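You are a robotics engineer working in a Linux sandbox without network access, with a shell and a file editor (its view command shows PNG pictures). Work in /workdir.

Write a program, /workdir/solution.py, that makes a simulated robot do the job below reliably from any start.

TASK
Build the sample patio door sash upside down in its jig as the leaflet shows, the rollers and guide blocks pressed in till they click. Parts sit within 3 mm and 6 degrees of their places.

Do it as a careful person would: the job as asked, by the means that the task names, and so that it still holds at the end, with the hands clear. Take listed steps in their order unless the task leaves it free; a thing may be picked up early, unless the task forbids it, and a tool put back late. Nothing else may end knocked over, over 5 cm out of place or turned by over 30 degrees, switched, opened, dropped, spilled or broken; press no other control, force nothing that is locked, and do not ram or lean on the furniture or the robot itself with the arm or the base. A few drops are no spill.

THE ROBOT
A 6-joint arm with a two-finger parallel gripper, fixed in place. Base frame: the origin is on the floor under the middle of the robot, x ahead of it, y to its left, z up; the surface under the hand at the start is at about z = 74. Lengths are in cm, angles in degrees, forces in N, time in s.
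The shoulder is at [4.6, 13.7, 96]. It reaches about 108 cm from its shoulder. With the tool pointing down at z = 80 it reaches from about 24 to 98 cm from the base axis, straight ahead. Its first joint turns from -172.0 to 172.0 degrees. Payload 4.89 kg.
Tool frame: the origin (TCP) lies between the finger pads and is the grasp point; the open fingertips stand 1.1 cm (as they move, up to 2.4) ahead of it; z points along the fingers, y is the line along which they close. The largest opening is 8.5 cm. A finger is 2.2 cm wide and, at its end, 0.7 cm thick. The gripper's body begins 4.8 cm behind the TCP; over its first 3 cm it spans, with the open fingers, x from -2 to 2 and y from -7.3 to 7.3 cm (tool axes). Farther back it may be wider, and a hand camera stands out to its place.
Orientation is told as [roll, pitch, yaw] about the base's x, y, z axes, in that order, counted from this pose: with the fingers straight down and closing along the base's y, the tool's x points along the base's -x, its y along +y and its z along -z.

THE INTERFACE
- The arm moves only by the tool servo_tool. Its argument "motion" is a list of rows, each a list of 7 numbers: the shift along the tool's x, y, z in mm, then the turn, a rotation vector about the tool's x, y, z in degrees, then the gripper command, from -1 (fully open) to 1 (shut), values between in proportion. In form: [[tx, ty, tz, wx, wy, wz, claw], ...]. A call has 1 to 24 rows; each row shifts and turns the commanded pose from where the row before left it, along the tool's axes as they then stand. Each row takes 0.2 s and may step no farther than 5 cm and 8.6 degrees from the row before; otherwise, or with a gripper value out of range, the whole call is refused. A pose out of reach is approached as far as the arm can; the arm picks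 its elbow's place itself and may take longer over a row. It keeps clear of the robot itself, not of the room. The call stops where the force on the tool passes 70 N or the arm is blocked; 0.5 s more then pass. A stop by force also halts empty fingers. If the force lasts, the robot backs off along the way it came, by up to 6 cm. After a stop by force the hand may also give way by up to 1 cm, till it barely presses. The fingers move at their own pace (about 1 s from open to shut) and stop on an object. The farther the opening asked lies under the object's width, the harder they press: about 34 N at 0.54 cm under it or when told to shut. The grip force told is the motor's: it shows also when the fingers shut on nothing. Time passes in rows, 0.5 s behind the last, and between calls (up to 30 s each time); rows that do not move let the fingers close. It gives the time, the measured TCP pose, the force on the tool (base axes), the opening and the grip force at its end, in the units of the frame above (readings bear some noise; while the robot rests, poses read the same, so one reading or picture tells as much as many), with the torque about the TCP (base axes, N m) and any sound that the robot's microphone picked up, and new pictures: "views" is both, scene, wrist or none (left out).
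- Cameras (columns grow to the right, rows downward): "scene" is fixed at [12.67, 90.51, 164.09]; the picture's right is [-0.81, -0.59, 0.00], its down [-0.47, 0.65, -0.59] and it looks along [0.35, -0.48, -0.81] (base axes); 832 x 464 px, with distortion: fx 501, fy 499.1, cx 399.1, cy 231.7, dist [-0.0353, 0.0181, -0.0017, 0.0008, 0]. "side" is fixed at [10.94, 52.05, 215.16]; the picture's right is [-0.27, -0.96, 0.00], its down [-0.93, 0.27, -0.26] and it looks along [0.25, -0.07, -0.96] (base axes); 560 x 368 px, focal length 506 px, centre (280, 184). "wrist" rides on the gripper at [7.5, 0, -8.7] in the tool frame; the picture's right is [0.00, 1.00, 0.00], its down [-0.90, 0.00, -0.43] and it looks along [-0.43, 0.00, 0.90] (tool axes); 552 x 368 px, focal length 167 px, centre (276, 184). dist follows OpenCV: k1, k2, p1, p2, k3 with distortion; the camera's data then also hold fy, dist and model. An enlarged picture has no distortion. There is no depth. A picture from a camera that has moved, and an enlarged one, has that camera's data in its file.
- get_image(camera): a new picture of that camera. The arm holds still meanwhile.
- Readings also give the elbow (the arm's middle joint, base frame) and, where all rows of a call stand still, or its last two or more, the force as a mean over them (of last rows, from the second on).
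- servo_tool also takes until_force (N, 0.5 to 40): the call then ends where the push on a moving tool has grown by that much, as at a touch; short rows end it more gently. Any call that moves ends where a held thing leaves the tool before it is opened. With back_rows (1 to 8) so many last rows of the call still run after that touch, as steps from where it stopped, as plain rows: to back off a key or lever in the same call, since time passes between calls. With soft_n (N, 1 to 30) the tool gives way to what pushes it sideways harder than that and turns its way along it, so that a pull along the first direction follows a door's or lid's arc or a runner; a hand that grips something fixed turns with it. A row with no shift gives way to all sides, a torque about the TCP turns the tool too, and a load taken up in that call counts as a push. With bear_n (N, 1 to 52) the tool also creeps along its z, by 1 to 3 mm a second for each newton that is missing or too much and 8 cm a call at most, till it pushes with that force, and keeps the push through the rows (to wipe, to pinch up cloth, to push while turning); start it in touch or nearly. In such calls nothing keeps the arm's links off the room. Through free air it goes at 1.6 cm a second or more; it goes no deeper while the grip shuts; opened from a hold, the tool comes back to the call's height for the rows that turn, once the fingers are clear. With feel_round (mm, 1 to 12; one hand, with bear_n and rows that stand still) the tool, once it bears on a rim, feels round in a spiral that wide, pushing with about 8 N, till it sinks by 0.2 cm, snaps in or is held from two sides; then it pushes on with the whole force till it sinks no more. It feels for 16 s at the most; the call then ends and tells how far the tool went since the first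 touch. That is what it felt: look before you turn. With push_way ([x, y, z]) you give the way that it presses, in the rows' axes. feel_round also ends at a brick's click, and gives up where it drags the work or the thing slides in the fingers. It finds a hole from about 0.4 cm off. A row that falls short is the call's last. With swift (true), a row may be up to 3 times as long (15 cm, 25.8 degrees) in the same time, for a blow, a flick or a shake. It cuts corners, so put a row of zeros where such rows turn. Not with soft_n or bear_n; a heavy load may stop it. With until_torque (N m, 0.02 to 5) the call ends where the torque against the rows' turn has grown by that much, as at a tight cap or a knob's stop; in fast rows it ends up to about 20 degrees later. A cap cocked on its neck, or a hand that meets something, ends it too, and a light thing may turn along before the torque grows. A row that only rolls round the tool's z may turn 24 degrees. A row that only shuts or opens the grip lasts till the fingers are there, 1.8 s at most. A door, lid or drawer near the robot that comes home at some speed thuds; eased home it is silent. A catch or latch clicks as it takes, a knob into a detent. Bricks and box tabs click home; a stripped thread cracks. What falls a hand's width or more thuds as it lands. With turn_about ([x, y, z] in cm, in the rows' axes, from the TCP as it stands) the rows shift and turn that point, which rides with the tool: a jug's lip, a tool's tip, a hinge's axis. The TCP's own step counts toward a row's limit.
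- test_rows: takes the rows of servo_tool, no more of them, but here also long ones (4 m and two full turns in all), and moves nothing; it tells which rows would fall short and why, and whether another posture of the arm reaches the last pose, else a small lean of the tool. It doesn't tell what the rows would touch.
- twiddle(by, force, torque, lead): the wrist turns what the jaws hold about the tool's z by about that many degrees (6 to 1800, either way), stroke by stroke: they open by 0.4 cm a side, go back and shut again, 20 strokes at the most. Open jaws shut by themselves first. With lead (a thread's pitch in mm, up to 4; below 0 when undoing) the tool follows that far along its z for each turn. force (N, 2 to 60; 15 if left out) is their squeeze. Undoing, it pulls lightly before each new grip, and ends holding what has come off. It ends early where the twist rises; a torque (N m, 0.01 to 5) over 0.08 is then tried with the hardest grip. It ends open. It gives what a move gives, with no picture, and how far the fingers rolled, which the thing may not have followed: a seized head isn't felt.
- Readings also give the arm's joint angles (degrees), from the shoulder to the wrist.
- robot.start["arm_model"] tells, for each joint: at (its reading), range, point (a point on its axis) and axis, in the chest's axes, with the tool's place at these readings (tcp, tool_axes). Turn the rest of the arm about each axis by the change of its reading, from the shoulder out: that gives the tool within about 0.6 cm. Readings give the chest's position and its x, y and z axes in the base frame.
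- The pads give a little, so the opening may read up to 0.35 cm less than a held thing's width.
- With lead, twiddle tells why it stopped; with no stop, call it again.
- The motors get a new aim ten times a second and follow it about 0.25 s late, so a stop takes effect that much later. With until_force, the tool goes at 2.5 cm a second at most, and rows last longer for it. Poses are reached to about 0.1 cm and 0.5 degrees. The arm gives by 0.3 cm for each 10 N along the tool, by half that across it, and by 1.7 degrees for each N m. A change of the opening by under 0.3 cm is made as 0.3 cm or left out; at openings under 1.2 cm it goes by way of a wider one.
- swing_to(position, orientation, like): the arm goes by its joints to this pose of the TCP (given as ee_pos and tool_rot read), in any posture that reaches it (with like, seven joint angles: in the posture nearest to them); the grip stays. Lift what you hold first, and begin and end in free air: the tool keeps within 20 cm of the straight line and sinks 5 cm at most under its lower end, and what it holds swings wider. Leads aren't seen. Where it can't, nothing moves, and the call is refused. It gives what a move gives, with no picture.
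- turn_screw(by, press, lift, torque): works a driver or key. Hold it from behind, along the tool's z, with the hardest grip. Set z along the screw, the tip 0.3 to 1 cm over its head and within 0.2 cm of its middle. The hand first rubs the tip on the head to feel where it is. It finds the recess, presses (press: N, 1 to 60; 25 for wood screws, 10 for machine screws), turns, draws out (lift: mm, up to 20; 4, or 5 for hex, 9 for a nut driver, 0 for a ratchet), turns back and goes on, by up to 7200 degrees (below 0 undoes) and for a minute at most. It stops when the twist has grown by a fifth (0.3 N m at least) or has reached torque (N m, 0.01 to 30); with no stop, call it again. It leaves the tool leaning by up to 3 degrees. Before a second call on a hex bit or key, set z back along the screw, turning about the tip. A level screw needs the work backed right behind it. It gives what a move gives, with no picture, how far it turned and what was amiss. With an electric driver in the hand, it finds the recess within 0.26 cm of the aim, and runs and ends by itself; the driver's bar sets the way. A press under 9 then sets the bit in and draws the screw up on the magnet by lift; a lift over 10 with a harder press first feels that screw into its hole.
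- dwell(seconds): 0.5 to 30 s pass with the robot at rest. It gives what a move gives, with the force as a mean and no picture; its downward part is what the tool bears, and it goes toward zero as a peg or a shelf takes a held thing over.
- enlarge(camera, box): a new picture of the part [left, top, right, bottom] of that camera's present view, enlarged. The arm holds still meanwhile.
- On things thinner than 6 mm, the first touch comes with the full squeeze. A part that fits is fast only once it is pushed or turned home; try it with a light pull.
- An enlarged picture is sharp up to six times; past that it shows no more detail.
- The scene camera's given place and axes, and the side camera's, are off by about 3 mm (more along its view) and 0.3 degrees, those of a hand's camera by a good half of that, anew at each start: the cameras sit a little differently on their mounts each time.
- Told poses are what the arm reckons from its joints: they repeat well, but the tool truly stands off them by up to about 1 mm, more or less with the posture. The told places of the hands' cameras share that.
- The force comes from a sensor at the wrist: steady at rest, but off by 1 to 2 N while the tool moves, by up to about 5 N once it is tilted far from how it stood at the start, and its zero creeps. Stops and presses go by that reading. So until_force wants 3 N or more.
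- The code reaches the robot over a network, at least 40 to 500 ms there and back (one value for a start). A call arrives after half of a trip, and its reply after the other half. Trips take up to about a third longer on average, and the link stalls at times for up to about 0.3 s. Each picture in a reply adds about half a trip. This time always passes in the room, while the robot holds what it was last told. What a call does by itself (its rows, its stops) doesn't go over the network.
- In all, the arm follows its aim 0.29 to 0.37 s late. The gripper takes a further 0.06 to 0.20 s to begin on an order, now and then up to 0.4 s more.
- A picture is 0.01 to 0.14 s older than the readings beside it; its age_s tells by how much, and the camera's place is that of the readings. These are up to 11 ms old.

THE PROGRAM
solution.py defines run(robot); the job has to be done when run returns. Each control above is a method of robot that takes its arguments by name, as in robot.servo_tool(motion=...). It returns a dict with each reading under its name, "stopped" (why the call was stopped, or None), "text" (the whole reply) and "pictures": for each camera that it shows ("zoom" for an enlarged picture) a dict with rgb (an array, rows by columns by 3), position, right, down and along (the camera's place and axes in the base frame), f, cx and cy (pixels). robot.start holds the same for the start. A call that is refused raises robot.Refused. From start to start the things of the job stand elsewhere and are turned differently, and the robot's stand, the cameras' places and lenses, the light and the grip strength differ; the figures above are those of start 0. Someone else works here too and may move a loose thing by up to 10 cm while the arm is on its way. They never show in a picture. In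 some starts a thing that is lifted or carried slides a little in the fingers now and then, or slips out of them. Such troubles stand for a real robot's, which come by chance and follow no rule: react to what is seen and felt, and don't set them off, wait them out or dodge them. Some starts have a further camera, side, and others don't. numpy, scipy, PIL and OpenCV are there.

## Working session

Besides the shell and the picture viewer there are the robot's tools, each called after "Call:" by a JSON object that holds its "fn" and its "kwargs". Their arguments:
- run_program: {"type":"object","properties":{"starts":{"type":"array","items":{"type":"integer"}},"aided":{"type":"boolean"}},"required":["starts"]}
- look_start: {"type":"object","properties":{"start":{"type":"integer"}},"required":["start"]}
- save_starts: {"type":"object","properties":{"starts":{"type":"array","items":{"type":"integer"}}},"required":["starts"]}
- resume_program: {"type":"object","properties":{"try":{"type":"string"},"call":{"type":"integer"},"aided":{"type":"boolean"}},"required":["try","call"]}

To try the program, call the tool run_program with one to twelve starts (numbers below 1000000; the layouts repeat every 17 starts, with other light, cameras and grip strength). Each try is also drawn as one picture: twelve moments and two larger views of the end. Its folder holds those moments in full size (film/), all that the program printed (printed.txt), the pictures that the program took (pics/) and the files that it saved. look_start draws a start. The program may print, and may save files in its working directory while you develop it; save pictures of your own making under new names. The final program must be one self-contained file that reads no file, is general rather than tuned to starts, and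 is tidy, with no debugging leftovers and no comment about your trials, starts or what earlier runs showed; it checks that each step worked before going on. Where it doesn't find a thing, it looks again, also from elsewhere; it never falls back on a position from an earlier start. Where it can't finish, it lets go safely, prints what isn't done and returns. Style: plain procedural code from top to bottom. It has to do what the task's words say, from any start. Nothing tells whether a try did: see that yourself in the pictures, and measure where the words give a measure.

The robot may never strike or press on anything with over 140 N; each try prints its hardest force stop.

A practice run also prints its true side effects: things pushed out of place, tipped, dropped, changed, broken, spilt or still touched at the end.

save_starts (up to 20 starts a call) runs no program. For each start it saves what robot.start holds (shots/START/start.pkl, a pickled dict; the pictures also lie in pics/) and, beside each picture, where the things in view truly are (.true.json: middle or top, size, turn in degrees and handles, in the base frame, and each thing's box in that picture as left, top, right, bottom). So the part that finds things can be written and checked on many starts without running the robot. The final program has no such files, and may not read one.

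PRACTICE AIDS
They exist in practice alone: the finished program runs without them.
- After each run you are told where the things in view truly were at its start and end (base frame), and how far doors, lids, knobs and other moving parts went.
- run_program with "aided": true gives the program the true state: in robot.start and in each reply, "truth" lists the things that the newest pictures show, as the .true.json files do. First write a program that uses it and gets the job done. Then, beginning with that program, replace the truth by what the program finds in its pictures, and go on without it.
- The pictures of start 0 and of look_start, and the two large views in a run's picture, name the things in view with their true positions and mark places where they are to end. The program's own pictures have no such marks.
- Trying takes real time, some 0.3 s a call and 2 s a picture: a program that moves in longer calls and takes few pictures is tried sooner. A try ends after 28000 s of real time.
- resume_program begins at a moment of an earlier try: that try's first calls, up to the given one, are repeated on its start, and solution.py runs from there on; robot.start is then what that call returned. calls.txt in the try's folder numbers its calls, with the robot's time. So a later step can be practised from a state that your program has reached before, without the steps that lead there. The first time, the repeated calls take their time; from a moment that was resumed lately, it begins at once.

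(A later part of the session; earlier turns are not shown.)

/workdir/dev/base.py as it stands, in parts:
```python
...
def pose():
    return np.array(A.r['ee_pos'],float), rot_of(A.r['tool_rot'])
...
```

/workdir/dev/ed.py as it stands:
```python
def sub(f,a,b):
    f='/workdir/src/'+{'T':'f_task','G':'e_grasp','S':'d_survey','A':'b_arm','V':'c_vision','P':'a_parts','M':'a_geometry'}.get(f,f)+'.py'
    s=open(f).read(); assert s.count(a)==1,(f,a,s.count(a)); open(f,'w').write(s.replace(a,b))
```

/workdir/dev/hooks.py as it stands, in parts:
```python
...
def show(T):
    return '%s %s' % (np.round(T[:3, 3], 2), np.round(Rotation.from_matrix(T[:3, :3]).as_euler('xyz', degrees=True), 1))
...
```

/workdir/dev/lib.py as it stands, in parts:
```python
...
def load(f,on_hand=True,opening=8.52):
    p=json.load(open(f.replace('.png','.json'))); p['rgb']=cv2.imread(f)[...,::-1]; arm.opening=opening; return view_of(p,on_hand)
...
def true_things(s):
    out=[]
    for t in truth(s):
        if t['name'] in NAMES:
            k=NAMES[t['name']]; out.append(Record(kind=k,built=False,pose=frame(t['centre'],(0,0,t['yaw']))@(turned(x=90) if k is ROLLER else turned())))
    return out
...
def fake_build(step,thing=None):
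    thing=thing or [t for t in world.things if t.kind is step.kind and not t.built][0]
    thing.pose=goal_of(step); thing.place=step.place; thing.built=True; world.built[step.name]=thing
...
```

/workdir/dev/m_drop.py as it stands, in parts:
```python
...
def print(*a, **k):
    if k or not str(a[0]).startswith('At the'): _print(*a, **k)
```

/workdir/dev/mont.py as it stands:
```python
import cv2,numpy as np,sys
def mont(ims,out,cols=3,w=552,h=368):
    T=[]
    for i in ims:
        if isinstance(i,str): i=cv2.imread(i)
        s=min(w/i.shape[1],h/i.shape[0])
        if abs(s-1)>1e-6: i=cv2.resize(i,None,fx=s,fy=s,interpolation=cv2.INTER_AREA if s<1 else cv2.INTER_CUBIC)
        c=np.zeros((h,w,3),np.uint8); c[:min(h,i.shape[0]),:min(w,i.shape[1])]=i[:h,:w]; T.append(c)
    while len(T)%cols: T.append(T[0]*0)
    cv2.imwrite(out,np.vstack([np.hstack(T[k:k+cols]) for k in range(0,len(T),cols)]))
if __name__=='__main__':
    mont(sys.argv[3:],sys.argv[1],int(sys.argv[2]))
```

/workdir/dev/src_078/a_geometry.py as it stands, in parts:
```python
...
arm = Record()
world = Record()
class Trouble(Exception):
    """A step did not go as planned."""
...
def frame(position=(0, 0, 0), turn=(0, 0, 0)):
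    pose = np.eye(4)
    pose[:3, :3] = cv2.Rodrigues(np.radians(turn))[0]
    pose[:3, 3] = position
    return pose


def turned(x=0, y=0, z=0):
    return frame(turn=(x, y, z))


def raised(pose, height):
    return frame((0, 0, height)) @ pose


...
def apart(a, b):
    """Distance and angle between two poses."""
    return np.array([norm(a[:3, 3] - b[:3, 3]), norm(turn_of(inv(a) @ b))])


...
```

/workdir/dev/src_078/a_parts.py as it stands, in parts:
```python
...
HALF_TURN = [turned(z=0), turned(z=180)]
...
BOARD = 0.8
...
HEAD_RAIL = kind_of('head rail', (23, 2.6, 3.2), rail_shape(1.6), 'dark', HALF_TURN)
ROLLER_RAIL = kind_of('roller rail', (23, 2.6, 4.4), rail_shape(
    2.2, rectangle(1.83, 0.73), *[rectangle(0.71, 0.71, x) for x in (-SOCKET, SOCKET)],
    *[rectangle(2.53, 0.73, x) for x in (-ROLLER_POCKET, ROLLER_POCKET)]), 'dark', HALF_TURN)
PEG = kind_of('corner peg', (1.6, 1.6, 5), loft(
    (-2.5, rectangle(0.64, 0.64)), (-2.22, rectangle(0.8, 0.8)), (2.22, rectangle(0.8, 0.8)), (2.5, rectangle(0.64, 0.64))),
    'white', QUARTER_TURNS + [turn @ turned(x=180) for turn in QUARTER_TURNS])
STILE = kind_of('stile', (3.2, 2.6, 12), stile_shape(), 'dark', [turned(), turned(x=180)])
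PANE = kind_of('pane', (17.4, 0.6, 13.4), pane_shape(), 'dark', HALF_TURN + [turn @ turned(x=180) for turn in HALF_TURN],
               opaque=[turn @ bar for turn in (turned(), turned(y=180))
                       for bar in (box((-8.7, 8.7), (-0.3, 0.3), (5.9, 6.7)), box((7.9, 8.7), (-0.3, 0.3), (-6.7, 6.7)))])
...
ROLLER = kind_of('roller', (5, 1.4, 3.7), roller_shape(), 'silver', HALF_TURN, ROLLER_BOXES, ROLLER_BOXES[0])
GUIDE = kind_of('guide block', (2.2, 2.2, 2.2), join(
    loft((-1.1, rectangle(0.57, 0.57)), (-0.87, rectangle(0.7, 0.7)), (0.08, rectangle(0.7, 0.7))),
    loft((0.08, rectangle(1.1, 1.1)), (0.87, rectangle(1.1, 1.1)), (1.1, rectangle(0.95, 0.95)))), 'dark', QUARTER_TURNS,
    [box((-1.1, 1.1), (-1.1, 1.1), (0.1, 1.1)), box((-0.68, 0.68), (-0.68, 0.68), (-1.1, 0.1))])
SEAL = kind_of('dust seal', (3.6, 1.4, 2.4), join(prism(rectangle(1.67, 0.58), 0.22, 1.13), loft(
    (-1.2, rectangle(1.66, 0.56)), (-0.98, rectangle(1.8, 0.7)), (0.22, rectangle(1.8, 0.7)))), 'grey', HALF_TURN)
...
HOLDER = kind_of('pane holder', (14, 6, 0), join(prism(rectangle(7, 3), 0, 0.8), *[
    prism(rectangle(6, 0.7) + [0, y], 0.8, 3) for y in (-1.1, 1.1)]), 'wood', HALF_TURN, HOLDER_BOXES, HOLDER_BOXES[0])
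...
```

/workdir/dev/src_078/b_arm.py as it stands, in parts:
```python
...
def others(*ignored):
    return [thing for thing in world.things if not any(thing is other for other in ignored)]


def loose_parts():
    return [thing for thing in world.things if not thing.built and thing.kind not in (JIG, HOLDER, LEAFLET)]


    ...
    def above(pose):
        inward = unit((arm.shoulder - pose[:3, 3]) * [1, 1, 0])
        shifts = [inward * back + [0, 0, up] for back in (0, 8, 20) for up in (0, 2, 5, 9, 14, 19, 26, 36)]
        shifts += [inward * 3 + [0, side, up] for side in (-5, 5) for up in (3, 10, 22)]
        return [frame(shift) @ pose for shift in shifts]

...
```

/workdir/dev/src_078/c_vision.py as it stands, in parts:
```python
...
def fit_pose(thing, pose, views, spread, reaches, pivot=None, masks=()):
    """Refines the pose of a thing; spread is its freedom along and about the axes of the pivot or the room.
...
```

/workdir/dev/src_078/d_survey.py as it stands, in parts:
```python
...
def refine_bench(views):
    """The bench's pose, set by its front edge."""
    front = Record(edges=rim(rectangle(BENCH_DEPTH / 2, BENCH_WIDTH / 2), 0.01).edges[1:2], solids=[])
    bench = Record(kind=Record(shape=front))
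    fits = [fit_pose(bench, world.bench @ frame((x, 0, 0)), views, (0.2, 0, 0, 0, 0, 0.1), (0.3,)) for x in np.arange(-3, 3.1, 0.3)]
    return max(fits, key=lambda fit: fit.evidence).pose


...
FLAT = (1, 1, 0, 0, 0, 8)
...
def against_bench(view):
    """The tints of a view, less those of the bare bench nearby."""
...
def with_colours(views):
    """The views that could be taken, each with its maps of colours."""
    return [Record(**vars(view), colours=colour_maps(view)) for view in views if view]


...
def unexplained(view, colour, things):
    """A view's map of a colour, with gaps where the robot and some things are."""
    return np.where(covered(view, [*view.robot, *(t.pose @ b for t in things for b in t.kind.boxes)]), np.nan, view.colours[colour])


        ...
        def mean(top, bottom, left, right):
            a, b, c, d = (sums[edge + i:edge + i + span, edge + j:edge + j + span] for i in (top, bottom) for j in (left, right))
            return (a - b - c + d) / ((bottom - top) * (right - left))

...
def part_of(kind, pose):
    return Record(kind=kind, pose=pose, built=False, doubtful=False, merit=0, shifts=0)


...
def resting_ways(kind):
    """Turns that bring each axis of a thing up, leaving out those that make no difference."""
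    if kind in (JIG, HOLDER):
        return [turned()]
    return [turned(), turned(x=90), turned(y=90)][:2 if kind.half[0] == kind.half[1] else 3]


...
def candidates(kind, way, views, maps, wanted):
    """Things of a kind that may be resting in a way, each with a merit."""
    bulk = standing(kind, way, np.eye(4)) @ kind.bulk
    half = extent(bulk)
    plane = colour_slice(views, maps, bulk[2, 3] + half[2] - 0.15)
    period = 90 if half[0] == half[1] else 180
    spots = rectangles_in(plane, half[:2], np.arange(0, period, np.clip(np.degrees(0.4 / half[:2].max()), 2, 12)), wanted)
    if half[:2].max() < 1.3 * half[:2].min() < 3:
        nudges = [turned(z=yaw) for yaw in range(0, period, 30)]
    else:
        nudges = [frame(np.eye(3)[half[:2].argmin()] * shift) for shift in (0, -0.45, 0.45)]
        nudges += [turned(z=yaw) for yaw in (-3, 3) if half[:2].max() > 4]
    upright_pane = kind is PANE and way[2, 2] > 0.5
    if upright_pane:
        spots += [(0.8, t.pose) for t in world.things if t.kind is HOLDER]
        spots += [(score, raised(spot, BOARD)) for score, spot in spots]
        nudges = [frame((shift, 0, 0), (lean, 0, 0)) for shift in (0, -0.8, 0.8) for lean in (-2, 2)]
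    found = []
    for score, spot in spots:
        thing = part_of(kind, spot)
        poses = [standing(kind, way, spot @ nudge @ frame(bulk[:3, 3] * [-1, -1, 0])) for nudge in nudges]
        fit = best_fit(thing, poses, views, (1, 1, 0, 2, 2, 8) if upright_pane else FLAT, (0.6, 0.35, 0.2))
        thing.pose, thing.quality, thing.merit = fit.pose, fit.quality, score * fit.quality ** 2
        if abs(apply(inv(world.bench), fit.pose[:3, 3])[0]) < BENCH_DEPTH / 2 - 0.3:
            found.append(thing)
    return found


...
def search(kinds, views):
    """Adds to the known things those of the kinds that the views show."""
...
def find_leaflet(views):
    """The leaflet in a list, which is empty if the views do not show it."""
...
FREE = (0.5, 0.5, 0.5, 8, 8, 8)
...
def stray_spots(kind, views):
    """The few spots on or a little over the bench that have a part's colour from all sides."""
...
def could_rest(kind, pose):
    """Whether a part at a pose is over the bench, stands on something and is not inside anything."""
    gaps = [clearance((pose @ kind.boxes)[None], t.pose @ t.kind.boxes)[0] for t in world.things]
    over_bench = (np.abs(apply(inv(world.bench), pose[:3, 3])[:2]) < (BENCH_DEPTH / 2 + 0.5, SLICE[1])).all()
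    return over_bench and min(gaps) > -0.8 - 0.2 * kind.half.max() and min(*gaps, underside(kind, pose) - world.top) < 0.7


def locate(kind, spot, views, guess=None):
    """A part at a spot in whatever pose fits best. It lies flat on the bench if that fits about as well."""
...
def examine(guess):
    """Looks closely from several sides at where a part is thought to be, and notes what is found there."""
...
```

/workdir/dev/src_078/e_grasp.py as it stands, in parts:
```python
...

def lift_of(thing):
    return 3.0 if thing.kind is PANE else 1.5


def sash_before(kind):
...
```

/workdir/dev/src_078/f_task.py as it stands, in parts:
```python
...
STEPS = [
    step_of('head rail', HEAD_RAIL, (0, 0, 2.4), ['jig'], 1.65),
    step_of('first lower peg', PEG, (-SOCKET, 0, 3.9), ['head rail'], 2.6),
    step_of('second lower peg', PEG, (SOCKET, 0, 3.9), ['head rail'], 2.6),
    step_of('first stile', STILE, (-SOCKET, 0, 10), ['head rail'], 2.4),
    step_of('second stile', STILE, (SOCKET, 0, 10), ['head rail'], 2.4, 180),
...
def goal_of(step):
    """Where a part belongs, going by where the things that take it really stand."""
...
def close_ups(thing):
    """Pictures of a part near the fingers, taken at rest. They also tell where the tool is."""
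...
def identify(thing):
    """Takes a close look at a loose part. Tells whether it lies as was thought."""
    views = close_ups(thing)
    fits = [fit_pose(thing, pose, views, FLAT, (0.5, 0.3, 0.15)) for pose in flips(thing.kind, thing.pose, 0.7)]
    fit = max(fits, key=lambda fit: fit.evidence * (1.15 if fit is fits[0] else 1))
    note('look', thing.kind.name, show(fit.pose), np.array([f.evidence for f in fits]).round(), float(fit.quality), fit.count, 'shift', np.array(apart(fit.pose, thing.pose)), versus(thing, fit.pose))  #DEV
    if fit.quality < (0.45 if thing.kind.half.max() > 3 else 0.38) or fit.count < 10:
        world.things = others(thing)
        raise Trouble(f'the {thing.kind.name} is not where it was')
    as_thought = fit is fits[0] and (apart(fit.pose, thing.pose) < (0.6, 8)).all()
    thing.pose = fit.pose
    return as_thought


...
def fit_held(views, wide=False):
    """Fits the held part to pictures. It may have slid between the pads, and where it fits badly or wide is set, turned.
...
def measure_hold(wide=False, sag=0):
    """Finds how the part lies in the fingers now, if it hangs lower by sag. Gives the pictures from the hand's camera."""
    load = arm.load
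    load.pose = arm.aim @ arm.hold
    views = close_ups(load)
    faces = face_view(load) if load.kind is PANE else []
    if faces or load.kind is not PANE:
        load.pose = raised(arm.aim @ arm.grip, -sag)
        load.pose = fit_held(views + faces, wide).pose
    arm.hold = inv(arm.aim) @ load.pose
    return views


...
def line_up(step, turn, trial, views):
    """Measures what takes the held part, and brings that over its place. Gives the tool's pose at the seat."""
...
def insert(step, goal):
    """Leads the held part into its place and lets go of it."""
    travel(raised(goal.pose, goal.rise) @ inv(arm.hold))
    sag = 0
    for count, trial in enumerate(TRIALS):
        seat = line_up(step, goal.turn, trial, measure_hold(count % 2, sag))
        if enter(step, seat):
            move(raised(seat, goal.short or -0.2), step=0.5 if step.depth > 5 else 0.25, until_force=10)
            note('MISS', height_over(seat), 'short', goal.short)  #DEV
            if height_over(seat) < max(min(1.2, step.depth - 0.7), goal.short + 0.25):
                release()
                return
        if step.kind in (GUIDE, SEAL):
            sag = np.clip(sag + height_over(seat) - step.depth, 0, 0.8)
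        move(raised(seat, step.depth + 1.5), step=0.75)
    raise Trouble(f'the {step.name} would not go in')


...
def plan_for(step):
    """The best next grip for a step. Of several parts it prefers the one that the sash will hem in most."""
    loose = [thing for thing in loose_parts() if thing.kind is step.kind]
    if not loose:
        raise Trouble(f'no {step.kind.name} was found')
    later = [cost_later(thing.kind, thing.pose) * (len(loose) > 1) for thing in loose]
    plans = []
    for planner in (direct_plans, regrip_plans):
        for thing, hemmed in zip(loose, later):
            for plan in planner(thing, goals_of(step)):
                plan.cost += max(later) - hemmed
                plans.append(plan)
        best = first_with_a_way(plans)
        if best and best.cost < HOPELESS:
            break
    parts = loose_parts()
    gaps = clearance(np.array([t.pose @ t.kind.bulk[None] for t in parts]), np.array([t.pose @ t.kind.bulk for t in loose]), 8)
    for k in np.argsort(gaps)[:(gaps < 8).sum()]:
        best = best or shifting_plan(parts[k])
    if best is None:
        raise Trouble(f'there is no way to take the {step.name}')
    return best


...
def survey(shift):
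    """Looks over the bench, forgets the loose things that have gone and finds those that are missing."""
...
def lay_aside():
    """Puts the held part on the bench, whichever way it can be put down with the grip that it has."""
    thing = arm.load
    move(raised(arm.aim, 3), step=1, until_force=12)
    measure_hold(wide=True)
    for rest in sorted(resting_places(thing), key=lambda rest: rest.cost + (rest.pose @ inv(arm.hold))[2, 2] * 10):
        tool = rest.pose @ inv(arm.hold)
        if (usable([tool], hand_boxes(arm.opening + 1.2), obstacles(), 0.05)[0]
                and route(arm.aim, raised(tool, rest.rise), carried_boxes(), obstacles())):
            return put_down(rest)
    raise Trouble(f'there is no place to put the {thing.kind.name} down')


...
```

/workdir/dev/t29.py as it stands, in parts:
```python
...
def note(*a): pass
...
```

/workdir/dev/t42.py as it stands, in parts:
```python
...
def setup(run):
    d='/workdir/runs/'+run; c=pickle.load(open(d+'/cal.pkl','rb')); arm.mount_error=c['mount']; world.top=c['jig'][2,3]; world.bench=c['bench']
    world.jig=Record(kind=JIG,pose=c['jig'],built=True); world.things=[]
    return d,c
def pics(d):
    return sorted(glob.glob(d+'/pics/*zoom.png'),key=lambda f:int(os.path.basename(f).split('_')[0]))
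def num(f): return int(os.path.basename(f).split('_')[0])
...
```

View /tmp/a.png

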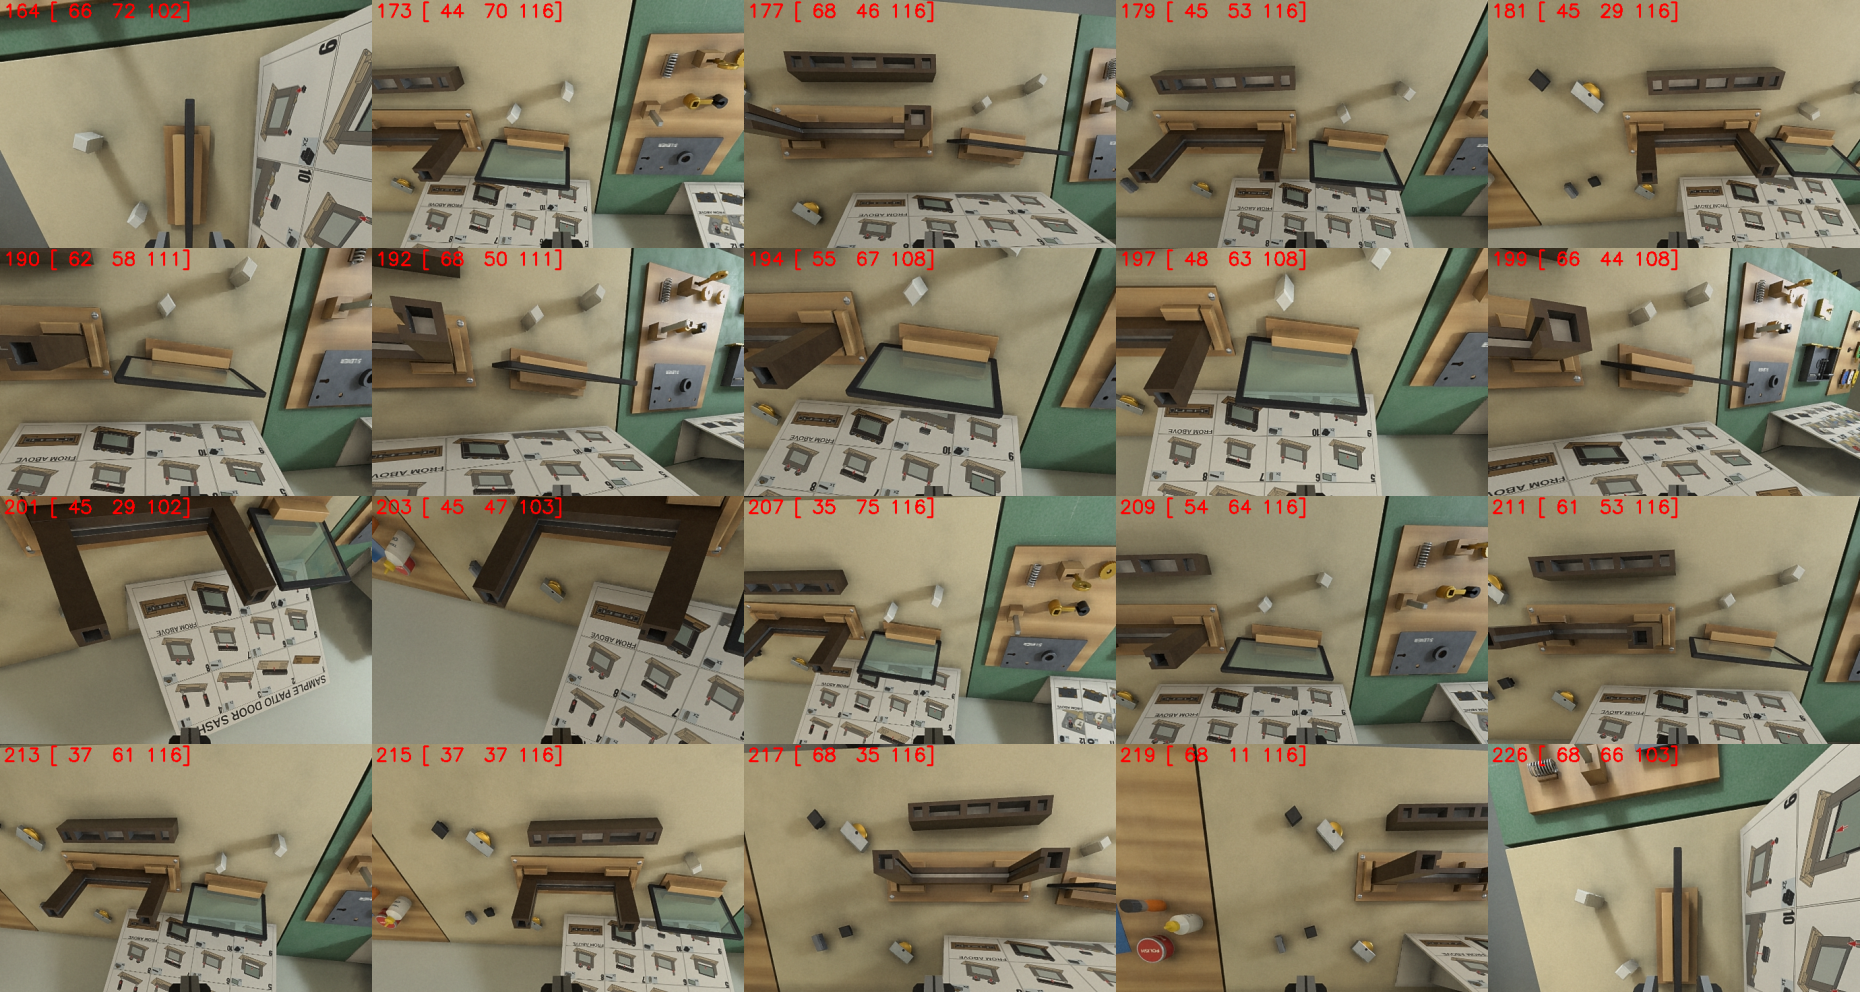

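```bash
cd /workdir/dev && cat > t43.py <<'EOF'
from t42 import *
d,c=setup('078_start162'); arm.whole_view=load(d+'/pics/000_wrist.png'); arm.aim=arm.whole_view.tool
vars(world).update(failed_grips=[],upset=False,by_edge=False,built={})
P=pics(d); V=with_colours([load(f) for f in P[:8]])
world.things=find_leaflet(V); world.leaflet=world.things[0]; world.things.append(world.jig); world.jig.place=np.eye(4); world.built['jig']=world.jig
world.bench[2,3]=world.top; world.bench=refine_bench(V)
for kinds in ([HOLDER], [HEAD_RAIL, ROLLER_RAIL, PANE, STILE], [PEG, ROLLER, GUIDE, SEAL]): search(kinds,V)
for st in STEPS[:5]:
    th=[t for t in world.things if t.kind is st.kind and not t.built]
    if st.kind is PEG: th.sort(key=lambda t:min(norm(t.pose[:2,3]-p) for p in ([55.2,70.6],[49.4,74.1],[58.9,60.5],[54.2,63.8])))
    fake_build(st,th[0])
pane=[t for t in world.things if t.kind is PANE][0]; world.things=others(pane); world.upset=True
print('pane was',show(pane.pose))
for lo,hi in ((173,188),(207,221)):
    V=with_colours([load(f,opening=0) for f in P if lo<=num(f)<=hi]); print(len(V))
    for t in world.things:
        if t.kind is HOLDER: f=fit_pose(t,t.pose,V,FLAT,(.3,.2)); print('holder',f.quality,show(f.pose))
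    maps=[unexplained(v,'dark',world.things) for v in V]
    for way in resting_ways(PANE):
        for t in candidates(PANE,way,V,maps,5): print('  ',show(t.pose),'%.2f %.2f'%(t.quality,t.merit))
    f=fit_pose(pane,pane.pose,V,FREE,(.6,.35,.2)); print('direct',show(f.pose),f.quality)
V=with_colours([load(f,opening=0) for f in P if 190<=num(f)<=199])
f=fit_pose(pane,pane.pose,V,FREE,(.5,.3,.2,.12)); print('close',show(f.pose),f.quality, could_rest(PANE,f.pose))
EOF
python3 t43.py 2>&1 | grep -v cand
```

```text
pane was [65.95 64.1  81.5 ] [-2.6  0.1 83.2]
8
holder 0.745399239263935 [66.04 64.03 74.01] [ 0.   0.  83.4]
   [66.63 62.73 80.7 ] [ 1.3 -0.2 83.4] 0.55 0.15
   [68.1  70.06 80.7 ] [ 2.8  2.3 78. ] 0.26 0.01
   [50.38 41.28 80.7 ] [-1.9  0.3 94.4] 0.14 0.00
   [66.07 55.79 80.7 ] [ 3.6 -0.9 88.3] 0.38 0.03
   [65.68 78.65 80.7 ] [ 1.6  0.5 16.2] 0.20 0.01
   [66.32 62.77 80.7 ] [ 4.1 -0.1 83.2] 0.66 0.35
   [66.65 62.73 81.5 ] [ 1.6 -0.1 83.5] 0.64 0.20
   [68.15 70.19 81.5 ] [ 2.7 -0.2 77.6] 0.27 0.02
   [50.39 41.33 81.5 ] [-2.8  1.  94.3] 0.15 0.00
   [66.11 55.77 81.5 ] [ 3.2 -1.4 88.8] 0.36 0.03
   [67.08 79.08 81.5 ] [ 2.9 -0.1 14.4] 0.21 0.01
   [66.38 62.76 81.5 ] [ 4.2  0.2 83.3] 0.78 0.49
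   [84.71 41.35 74.31] [90.   0.  -2.5] 0.36 0.02
   [65.95 61.69 82.71] [-84.2  90.    0. ] 0.36 0.03
   [47.57 -1.3  82.71] [ 0.9 90.   0. ] 0.14 0.00
   [57.82 87.83 82.71] [-4.1 90.   0. ] 0.26 0.01
   [51.74 27.15 82.71] [-92.5  90.    0. ] 0.16 0.00
   [44.67 79.76 82.71] [-81.  90.   0.] 0.11 0.00
direct [65.96 63.87 81.44] [-2.3  1.5 83.1] 0.33524070110054205
8
holder 0.7372483973325605 [66.05 64.02 74.01] [ 0.   0.  83.4]
   [66.52 62.7  80.7 ] [ 1.9 -0.  83.7] 0.56 0.15
   [67.6  67.92 80.7 ] [ 0.9 -0.4 89. ] 0.27 0.02
   [65.76 55.1  80.7 ] [ 2.7  0.3 76.8] 0.32 0.02
   [82.46 81.94 80.7 ] [-0.8 -1.  52.8] 0.24 0.01
   [71.29 72.73 80.7 ] [-0.9 -0.4 24.7] 0.28 0.01
   [66.4  63.57 80.7 ] [ 4.2  0.3 83. ] 0.49 0.19
   [66.52 62.7  81.5 ] [ 2.8 -0.  83.6] 0.67 0.22
   [67.42 68.61 81.5 ] [ 1.9 -0.  89.2] 0.26 0.02
   [65.44 56.22 81.5 ] [-0.2  0.8 76.8] 0.33 0.02
   [82.3  81.77 81.5 ] [-0.4 -0.1 52. ] 0.23 0.01
   [70.7  72.58 81.5 ] [-2.5 -1.  22.7] 0.29 0.01
   [66.4  62.76 81.5 ] [ 4.   0.2 83.2] 0.75 0.45
   [84.49 83.93 74.31] [ 90.    0.  151.6] 0.19 0.01
   [64.97 60.84 82.71] [-81.4  90.    0. ] 0.31 0.03
   [46.69  1.87 82.71] [ 0. 90.  0.] 0.16 0.01
   [56.51 81.91 82.71] [-94.8  90.    0. ] 0.19 0.01
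   [67.88 70.39 82.71] [-11.5  90.    0. ] 0.26 0.01
direct [65.99 64.06 81.48] [-2.8  3.9 82.2] 0.329604318729135
close [65.96 63.92 81.78] [-2.8  2.1 82.5] 0.2943042144455643 True
```

```bash
cd /workdir/dev && sed -n '1,/^print(.pane was/p' t43.py > t44.py && cat >> t44.py <<'EOF'
import lib
V=with_colours([load(f,opening=0) for f in P if 173<=num(f)<=188])
C=with_colours([load(f,opening=0) for f in P if 190<=num(f)<=199])
print([show(v.told) for v in C])
lib.views_round=lambda *a:(print('round',a),C)[1]
lib.survey_views=lambda s:V
print('-----'); keep_=list(world.things)
survey(0)
print([(t.kind.name,show(t.pose)) for t in world.things if t.kind is PANE])
world.things=keep_
for spot in stray_spots(PANE,V):
    g=locate(PANE,spot,V); examine(g); world.things=keep_[:]
EOF
python3 t44.py 2>&1 | sed -n '/pane was/,$p'
```

```text
pane was [65.95 64.1  81.5 ] [-2.6  0.1 83.2]
['[ 61.9   58.47 111.45] [146.4  -8.2  90.4]', '[ 68.03  49.64 110.74] [158.4 -24.   88.9]', '[ 55.37  66.67 107.73] [132.3   7.6  88.3]', '[ 47.73  62.73 107.71] [119.4  -0.3  89.9]', '[ 66.    44.34 107.72] [154.5 -35.2  89.9]']
-----
   refit corner peg 0.09 
   cand pane [66.13 62.77 81.5 ] [ 0.9  0.3 83.4] 0.53 0.23 1
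   cand pane [66.65 62.73 81.5 ] [ 1.6 -0.1 83.5] 0.64 0.20 0
   cand pane [66.62 62.73 80.7 ] [ 1.3 -0.2 83.4] 0.55 0.15 0
   cand corner peg [55.07 70.62 76.51] [ 0.   0.  63.2] 0.76 0.48 1
   cand corner peg [71.54 -8.15 76.51] [ 0.   0.  63.1] 0.38 0.05 0
   cand corner peg [72.28 -9.78 74.81] [90.  0. 52.] 0.36 0.05 0
Traceback (most recent call last):
  File "/workdir/dev/t44.py", line 21, in <module>
    survey(0)
    ~~~~~~^^^
  File "/workdir/src/f_task.py", line 432, in survey
    search_all(views)
    ~~~~~~~~~~^^^^^^^
  File "/workdir/src/f_task.py", line 418, in search_all
    find_fallen(views)
    ~~~~~~~~~~~^^^^^^^
  File "/workdir/src/d_survey.py", line 511, in find_fallen
    guesses = [t for t in world.things if t.doubtful]
                                          ^^^^^^^^^^
AttributeError: 'types.SimpleNamespace' object has no attribute 'doubtful'
```

```bash
cd /workdir/dev && sed -i 's/world.jig=Record(kind=JIG,pose=c\[.jig.\],built=True)/world.jig=part_of(JIG,c["jig"]); world.jig.built=True/' t42.py && python3 t44.py 2>&1 | sed -n '/-----/,$p'
```

```text
-----
   refit corner peg 0.09 
   cand pane [66.13 62.77 81.5 ] [ 0.9  0.3 83.4] 0.53 0.23 1
   cand pane [66.65 62.73 81.5 ] [ 1.6 -0.1 83.5] 0.64 0.20 0
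   cand pane [66.62 62.73 80.7 ] [ 1.3 -0.2 83.4] 0.55 0.15 0
   cand corner peg [55.07 70.62 76.51] [ 0.   0.  63.2] 0.76 0.48 1
   cand corner peg [71.54 -8.15 76.51] [ 0.   0.  63.1] 0.38 0.05 0
   cand corner peg [72.28 -9.78 74.81] [90.  0. 52.] 0.36 0.05 0
Traceback (most recent call last):
  File "/workdir/dev/t44.py", line 21, in <module>
    survey(0)
    ~~~~~~^^^
  File "/workdir/src/f_task.py", line 432, in survey
    search_all(views)
    ~~~~~~~~~~^^^^^^^
  File "/workdir/src/f_task.py", line 418, in search_all
    find_fallen(views)
    ~~~~~~~~~~~^^^^^^^
  File "/workdir/src/d_survey.py", line 518, in find_fallen
    examine(guess)
    ~~~~~~~^^^^^^^
  File "/workdir/src/d_survey.py", line 497, in examine
    world.keep_out = np.array([*world.keep_out, *guess.pose @ guess.kind.boxes, world.bench @ unseen])
                                ^^^^^^^^^^^^^^
AttributeError: 'types.SimpleNamespace' object has no attribute 'keep_out'
```

```bash
cd /workdir/dev && sed -i 's/^import lib$/import lib; world.keep_out=keep_out_around(world.bench)/' t44.py && python3 t44.py 2>&1 | sed -n '/-----/,$p'
```

```text
-----
   refit corner peg 0.09 
   cand pane [66.13 62.77 81.5 ] [ 0.9  0.3 83.4] 0.53 0.23 1
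   cand pane [66.65 62.73 81.5 ] [ 1.6 -0.1 83.5] 0.64 0.20 0
   cand pane [66.62 62.73 80.7 ] [ 1.3 -0.2 83.4] 0.55 0.15 0
   cand corner peg [55.07 70.62 76.51] [ 0.   0.  63.2] 0.76 0.48 1
   cand corner peg [71.54 -8.15 76.51] [ 0.   0.  63.1] 0.38 0.05 0
   cand corner peg [72.28 -9.78 74.81] [90.  0. 52.] 0.36 0.05 0
round (array([66.13, 62.77, 81.5 ]), np.True_)
   locate pane 5 [66.14 62.79 80.71] [180.    0.   83.1] cover 0.17 q 0.40 775 merit 0.07 
   locate pane 8 [88.85 70.17 93.41] [ 151.7  -15.  -140.3] cover 0.00 q 0.43 31 merit 0.00 
   locate pane 8 [69.67 59.64 82.71] [-145.8   90.     0. ] cover -0.02 q 0.26 822 merit 0.00 
   locate pane 8 [48.18 92.99 82.71] [ 89.4 -90.    0. ] cover 0.03 q 0.31 247 merit 0.00 
survey: missing ['pane'] []
[]
   locate pane 8 [88.85 70.17 93.41] [ 151.7  -15.  -140.3] cover 0.00 q 0.43 31 merit 0.00 
round (array([88.85, 70.17, 93.41]), np.True_)
   locate pane 5 [88.8  70.42 93.57] [ 156.   -14.9 -140.2] cover 0.00 q 0.49 52 merit 0.00 
   locate pane 8 [69.67 59.64 82.71] [-145.8   90.     0. ] cover -0.02 q 0.26 822 merit 0.00 
round (array([69.67, 59.64, 82.71]), np.True_)
   locate pane 5 [68.63 63.23 80.71] [  0.    0.  -93.4] cover 0.16 q 0.27 639 merit 0.04 
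   locate pane 8 [48.18 92.99 82.71] [ 89.4 -90.    0. ] cover 0.03 q 0.31 247 merit 0.00 
round (array([48.18, 92.99, 82.71]), np.True_)
   locate pane 5 [45.39 89.7  82.47] [-134.    38.3 -116.1] cover 0.17 q 0.44 113 merit 0.00 
```

```bash
cd /workdir/dev && sed -n '1,/^print(.pane was/p' t43.py > t45.py && cat >> t45.py <<'EOF'
V=with_colours([load(f,opening=0) for f in P if num(f) in (173,179,194,197)])
ims=[]
for v in V: ims+= [bgr(v.image), bgr(np.repeat(v.colours['glass'][...,None],3,2)*255)]
mont(ims,'/tmp/a.png',4,414,276)
v=V[3]; a=against_bench(v)
for px in ((330,170),(330,200),(330,225),(280,160)):
    l,r,b=a[px[1]-2:px[1]+3,px[0]-2:px[0]+3].mean((0,1)); print(px,v.image[px[1],px[0]],'light %.2f red %.2f blue %.2f green %.3f'%(l,r,b,-r-.3*b))
EOF
python3 t45.py 2>&1 | sed -n '/pane was/,$p'
```

```text
pane was [65.95 64.1  81.5 ] [-2.6  0.1 83.2]
(330, 170) [107. 110.  93.] light -0.28 red -0.07 blue 0.05 green 0.057
(330, 200) [126. 139. 118.] light -0.08 red -0.14 blue 0.04 green 0.130
(330, 225) [105. 116.  99.] light -0.08 red -0.14 blue 0.07 green 0.124
(280, 160) [109. 110.  93.] light -0.20 red -0.07 blue 0.04 green 0.059
```

View /tmp/a.png

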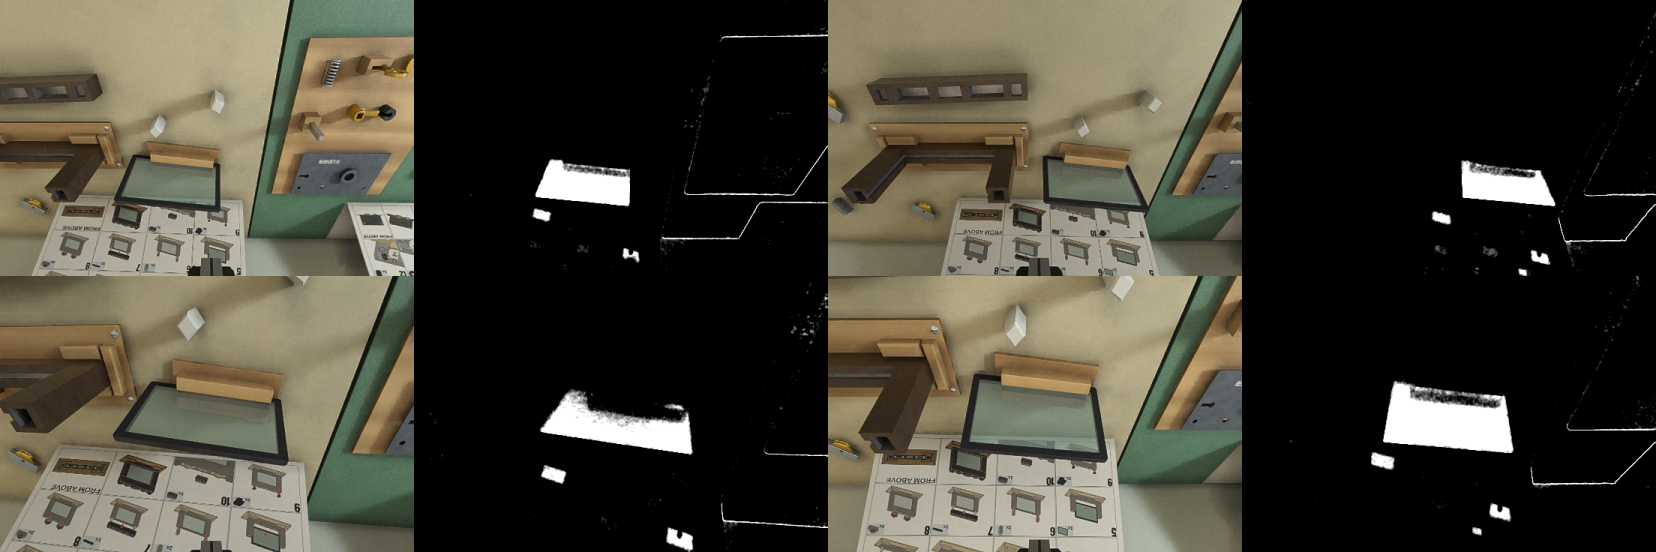

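```bash
cd /workdir && python3 - <<'EOF'
exec(open('/workdir/dev/ed.py').read())
sub('T','''    fit = max(fits, key=lambda fit: fit.evidence * (1.15 if fit is fits[0] else 1))
''','''    trust = 2 if thing.kind.half.max() > 3 else 0.15 * fits[0].evidence
    fit = max(fits, key=lambda fit: fit.evidence + trust * (fit is fits[0]))
''')
sub('S','''        spots += [(0.8, t.pose) for t in world.things if t.kind is HOLDER]
        spots += [(score, raised(spot, BOARD)) for score, spot in spots]
        nudges = [frame((shift, 0, 0), (lean, 0, 0)) for shift in (0, -0.8, 0.8) for lean in (-2, 2)]
''','''        slots = [raised(t.pose, BOARD) @ frame((shift, 0, 0)) for t in world.things if t.kind is HOLDER for shift in (0, -2.4, 2.4)]
        spots += [(score, raised(spot, BOARD)) for score, spot in spots] + [(0.8, slot) for slot in slots]
        nudges = [frame((shift, 0, 0), (lean, 0, 0)) for shift in (0, -0.8, 0.8) for lean in (-4, -1.5, 1.5, 4)]
''')
EOF
cd dev; python3 t44.py 2>&1 | sed -n '/-----/,/^\[/p'
cat > t46.py <<'EOF'
from t42 import *
d,c=setup('078_start155'); arm.whole_view=load(d+'/pics/000_wrist.png')
V0=[load(d+'/pics/%03d_zoom.png'%n,opening=5.2) for n in (113,114)]
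T=[t for t in true_things(155%17) if t.kind is STILE][0]; th=part_of(STILE,T.pose); th.pose=fit_pose(th,T.pose,V0,FLAT,(.5,.3,.15)).pose
print(show(inv(V0[0].tool)@th.pose))
for a,b in ((124,125),(132,133),(212,213),(228,229)):
    V=[load(d+'/pics/%03d_zoom.png'%n,opening=3.2) for n in (a,b)]
    arm.aim=V[0].tool; arm.load=th; arm.opening=3.2; arm.down=np.array([0,0,1.]); world.things=[th]
    g=frame((0,0,-5.4))@inv(V0[0].tool)@T.pose; arm.contact=np.array([0,0,g[2,3]-6+1.]); th.pose=arm.aim@g
    fit_held(V,True)
EOF
python3 t46.py
```

```text
-----
   refit corner peg 0.09 
   cand pane [66.38 62.76 81.49] [ 4.2  0.2 83.3] 0.79 0.50 1
   cand corner peg [55.07 70.62 76.51] [ 0.   0.  63.2] 0.76 0.48 1
   cand corner peg [71.54 -8.15 76.51] [ 0.   0.  63.1] 0.38 0.05 0
   cand corner peg [72.28 -9.78 74.81] [90.  0. 52.] 0.36 0.05 0
survey: missing [] []
[('pane', '[66.38 62.76 81.49] [ 4.2  0.2 83.3]')]
[ 0.06 -0.11 10.77] [179.9  -0.3  90.3]
  alt 0.23 0.23 [0. 0.] 
  alt 0.23 0.21 [2.36 0.45] 
  alt 0.23 0.27 [ 2.34 15.78] 
  alt 0.23 0.32 [ 5.34 82.85] 
hold stile [ 0.23  0.01 -0.46] [ 0.01 -0.88  0.02] 0.23 305  prior 
  alt 0.24 0.24 [0. 0.] 
  alt 0.24 0.19 [0.95 1.34] 
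  alt 0.24 0.24 [2.65 3.35] 
  alt 0.24 0.27 [ 2.37 20.67] 
hold stile [ 0.19  0.01 -0.21] [-0.03  0.87  0.03] 0.24 298  prior 
  alt 0.23 0.23 [0. 0.] 
  alt 0.23 0.17 [2.42 2.02] 
  alt 0.23 0.24 [ 2.65 10.65] 
  alt 0.23 0.26 [ 2.4 20.6] 
hold stile [ 0.23  0.01 -0.27] [-0.02  0.94  0.  ] 0.23 299  prior 
  alt 0.22 0.22 [0. 0.] 
  alt 0.22 0.17 [2.76 0.19] 
  alt 0.22 0.21 [ 2.76 11.79] 
  alt 0.22 0.28 [ 2.33 18.73] 
hold stile [ 0.25  0.01 -0.34] [-0.01  0.03  0.03] 0.22 302  prior 
```

```bash
cd /workdir && python3 - <<'EOF'
exec(open('/workdir/dev/ed.py').read())
sub('T','''        load.pose = fit_held(views + faces, wide).pose
''','''        fit = fit_held(views + faces, wide)
        load.pose, load.quality = fit.pose, fit.quality
''')
sub('T','''        seat = line_up(step, goal.turn, trial, measure_hold(count % 2, sag))
''','''        views = measure_hold(count % 2, sag)
        if arm.load.quality < 0.35 and step.kind not in (GUIDE, SEAL):
            raise Trouble(f'the {step.name} hangs askew in the fingers')
        seat = line_up(step, goal.turn, trial, views)
''')
sub('T','''    """Puts the held part on the bench, whichever way it can be put down with the grip that it has."""
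''','''    """Puts the held part on the bench, whichever way its grip allows. It may hang low, so it comes down by feel from well above."""
''')
sub('T','''        tool = rest.pose @ inv(arm.hold)
        if (usable''','''        tool, rest.rise = rest.pose @ inv(arm.hold), 5
        if (usable''')
sub('S','built=False, doubtful=False, merit=0, shifts=0)','built=False, doubtful=False, quality=0, merit=0, shifts=0)')
EOF
grep -n "quality" src/f_task.py | grep -v "fit.quality\|DEV"; awk 'length>140' src/*.py | grep -v DEV
```

```text
223:        if arm.load.quality < 0.35 and step.kind not in (GUIDE, SEAL):
436:    world.things = [t for t in world.things if t.built or t.kind is LEAFLET or t.quality > 0.5]
```

```bash
cd /workdir && python3 - <<'EOF'
exec(open('/workdir/dev/ed.py').read())
sub('T','''    views = close_ups(thing)
    fit = max((fit_pose(thing, raised(thing.pose, height)''','''    views = close_ups(thing)
    if step.kind is STILE:
        inward, outward = (fit_pose(thing, thing.pose @ turn, views, FLAT, (0.5, 0.3, 0.15)) for turn in HALF_TURN)
        if outward.quality > 0.5 and outward.evidence > inward.evidence + 4:
            thing.pose = outward.pose
            raise Trouble(f'the groove of the {step.name} faces outward')
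    fit = max((fit_pose(thing, raised(thing.pose, height)''')
sub('T','''    """The best next grip for a step. Of several parts it prefers the one that the sash will hem in most."""
    loose = [thing for thing in loose_parts() if thing.kind is step.kind]
''','''    """The best next grip for a step. Of several parts it prefers one that takes up the place, else what the sash will hem in most."""
    loose = [thing for thing in loose_parts() if thing.kind is step.kind]
    loose = [thing for thing in loose if apart(thing.pose, goal_of(step))[0] < 1] or loose
''')
sub('G','''def lift_of(thing):
    return 3.0 if thing.kind is PANE else 1.5
''','''def lift_of(thing):
    """How far a part is lifted straight up: out of the holder, off a peg or off the bench."""
    return 3.0 if thing.kind is PANE or thing.pose[2, 3] > world.top + 9 else 1.5
''')
EOF
cat dev/build.py; cat dev/m_drop1.py | head -40; grep -n "lift_of" src/*.py
```

```text
import sys,glob,re
final='--final' in sys.argv; args=[a for a in sys.argv[1:] if not a.startswith('--')]
out='solution.py'
for a in sys.argv:
    if a.startswith('--out='): out=a[6:]
src=''.join(open(f).read() for f in sorted(glob.glob('/workdir/src/*.py')))
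if final: src=''.join(l for l in src.splitlines(True) if not l.rstrip().endswith('#DEV'))
else: src+=open('/workdir/dev/hooks.py').read()+''.join('\n\n'+open(a).read() for a in args)
open('/workdir/'+out,'w').write(src); compile(src,out,'exec'); print(out,len(src.splitlines()),'lines')
CHANCE={'head rail':.4,'roller rail':.5,'pane':.3,'roller':.45,'guide block':.45,'dust seal':.55,'corner peg':.3,'stile':.35}; MOST=1; SEED=3
_build = build
def build():
    global build
    mine, build = build, _build
    try: build_all()
    finally: build = mine
src/e_grasp.py:102:def lift_of(thing):
src/e_grasp.py:160:    wide, narrow = (grip_costs(thing.kind, grips, thing.pose, lift_of(thing), play, others(thing)) + 2 * (2 - play) for play in (2, 1))
src/e_grasp.py:223:        lifted, arrived = raised(thing.pose, lift_of(thing)) @ plan.tool, raised(goal.pose, goal.rise) @ plan.tool
src/e_grasp.py:263:        taking = (kind.grips.costs + grip_costs(kind, kind.grips, pose, lift_of(thing), 2, others(thing))).min()
src/f_task.py:96:    if not move(raised(arm.aim, lift_of(thing)), step=0.75):
```

```bash
cd /workdir && cat > dev/m_rev.py <<'EOF'
_goals_of, _measure_hold, _steps_left = goals_of, measure_hold, steps_left
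_seen = collections.Counter()
def goals_of(step):
    goals = _goals_of(step)
    if step.name == 'first stile' and not _seen['rev']:
        for g in goals: g.pose, g.turn = g.pose @ turned(z=180), g.turn @ turned(z=180)
    return goals
_finish = finish
def finish(step, thing):
    _seen['rev'] += step.name == 'first stile'
    _finish(step, thing)
def measure_hold(*a, **k):
    views = _measure_hold(*a, **k)
    name = _steps_left()[0].name
    if name in ('second lower peg', 'pane') and not _seen[name]:
        _seen[name] += 1; arm.load.quality = 0.2
    return views
def steps_left():
    return [s for s in _steps_left() if s in STEPS[:6]] if False else [s for s in _steps_left() if any(s is t for t in STEPS[:6])]
EOF
python3 dev/build.py dev/m_rev.py
```

```text
solution.py 2175 lines
```

Call:
{"fn": "run_program", "kwargs": {"starts": [164,134]}}

```text
start 164: the program ran to its end; ended at 650 s after 307 calls; force stops 0; side effects: none; picture: runs/079_start164/film.png
truly, at the start (base frame, cm): head rail middle [54.1, 70.6, 75.6], turned -91.0 degrees; corner peg middle [66.6, 79.9, 76.5], turned 123.0 degrees; corner peg middle [77.2, 55.6, 76.5], turned 80.0 degrees; corner peg middle [49.4, 59.4, 76.5], turned -90.0 degrees; corner peg middle [71.9, 81.1, 76.5], turned 69.0 degrees; sash stile middle [61.6, 7.3, 80.0], turned 117.0 degrees; sash stile middle [90.8, 34.0, 80.0], turned 66.0 degrees; acrylic pane middle [63.6, 68.2, 81.5], turned -122.0 degrees; roller rail middle [55.7, 44.8, 76.2], turned -106.0 degrees; dust seal middle [56.2, 11.2, 75.2], turned 8.0 degrees; sash roller middle [70.9, 21.4, 74.7], turned -61.0 degrees; guide block middle [62.1, 20.4, 75.1], turned -2.0 degrees; sash roller middle [81.0,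 37.1, 74.7], turned 100.0 degrees; guide block middle [72.8, 15.4, 75.1], turned -70.0 degrees; oil bottle middle [77.0, -4.3, 78.9], turned -90.0 degrees; track brush middle [73.7, -10.3, 78.3], turned -90.0 degrees
truly, at the end (base frame, cm): head rail middle [68.5, 42.5, 76.4], turned -90.0 degrees; corner peg middle [66.6, 79.9, 76.5], turned 123.0 degrees; corner peg middle [68.5, 32.6, 77.9], turned 90.0 degrees; corner peg middle [68.5, 52.4, 77.9], turned 180.0 degrees; corner peg middle [71.9, 81.1, 76.5], turned 69.0 degrees; sash stile middle [68.4, 32.6, 84.0], turned 90.0 degrees; sash stile middle [68.4, 52.4, 84.0], turned -90.0 degrees; acrylic pane middle [68.4, 42.6, 83.9], turned -90.0 degrees; roller rail middle [55.7, 44.8, 76.2], turned -106.0 degrees; dust seal middle [56.2, 11.2, 75.2], turned 8.0 degrees; sash roller middle [70.9, 21.4, 74.7], turned -61.0 degrees; guide block middle [62.1, 20.4, 75.1], turned -2.0 degrees; sash roller middle [81.0, 37.1, 74.7], turned 100.0 degrees; guide block middle [72.8, 15.4, 75.1], turned -70.0 degrees; leaflet middle [87.7, 63.4, 88.7], turned -90.0 degrees; pane holder middle [63.8, 68.0, 75.5], turned -122.0 degrees
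At the second lower peg: the second lower peg hangs askew in the fingers.
At the first stile: the groove of the first stile faces outward.
At the pane: the pane hangs askew in the fingers.
The sash is built.

start 134: the program ran to its end; ended at 547 s after 285 calls; force stops 0; side effects: none; picture: runs/079_start134/film.png
truly, at the start (base frame, cm): head rail middle [64.6, 53.3, 75.6], turned -86.0 degrees; corner peg middle [67.5, 36.8, 76.5], turned -174.0 degrees; corner peg middle [70.7, 62.5, 76.5], turned 157.0 degrees; corner peg middle [72.9, 71.9, 76.5], turned 4.0 degrees; corner peg middle [69.8, 44.6, 76.5], turned 144.0 degrees; sash stile middle [98.7, 2.3, 80.0], turned -154.0 degrees; sash stile middle [69.1, 28.3, 80.0], turned -130.0 degrees; acrylic pane middle [83.1, 61.0, 81.5], turned -98.0 degrees; roller rail middle [63.6, 24.1, 76.2], turned -91.0 degrees; dust seal middle [90.9, 28.3, 75.2], turned -1.0 degrees; sash roller middle [69.1, 9.2, 74.7], turned -102.0 degrees; guide block middle [68.8, -0.1, 75.1], turned -17.0 degrees; sash roller middle [91.7, 8.4, 74.7], turned -79.0 degrees; guide block middle [71.2, 16.5, 75.1], turned -34.0 degrees
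truly, at the end (base frame, cm): head rail middle [78.5, 32.6, 76.4], turned -90.0 degrees; corner peg middle [67.5, 36.8, 76.5], turned -174.0 degrees; corner peg middle [78.5, 42.5, 77.9], turned 90.0 degrees; corner peg middle [72.9, 71.9, 76.5], turned 4.0 degrees; sash stile middle [78.5, 42.5, 84.0], turned -91.0 degrees; sash stile middle [78.4, 22.7, 84.0], turned 91.0 degrees; acrylic pane middle [78.5, 32.6, 83.9], turned -90.0 degrees; roller rail middle [63.6, 24.1, 76.2], turned -91.0 degrees; dust seal middle [90.9, 28.3, 75.2], turned -1.0 degrees; sash roller middle [69.1, 9.2, 74.7], turned -102.0 degrees; guide block middle [68.8, -0.1, 75.1], turned -17.0 degrees; sash roller middle [91.7, 8.4, 74.7], turned -79.0 degrees; guide block middle [71.2, 16.5, 75.1], turned -34.0 degrees; leaflet middle [97.9, 52.5, 88.7], turned -90.0 degrees; pane holder middle [83.8, 60.9, 75.5], turned -98.0 degrees
At the second lower peg: the second lower peg hangs askew in the fingers.
At the first stile: the groove of the first stile faces outward.
At the pane: the pane hangs askew in the fingers.
The sash is built.
```

```bash
cd /workdir && python3 dev/build.py --final && cp -r src dev/src_080 && cp solution.py dev/solution_080.py && awk 'length>140' solution.py; grep -c "DEV\|note(" solution.py
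```

```text
solution.py 2076 lines
0
```

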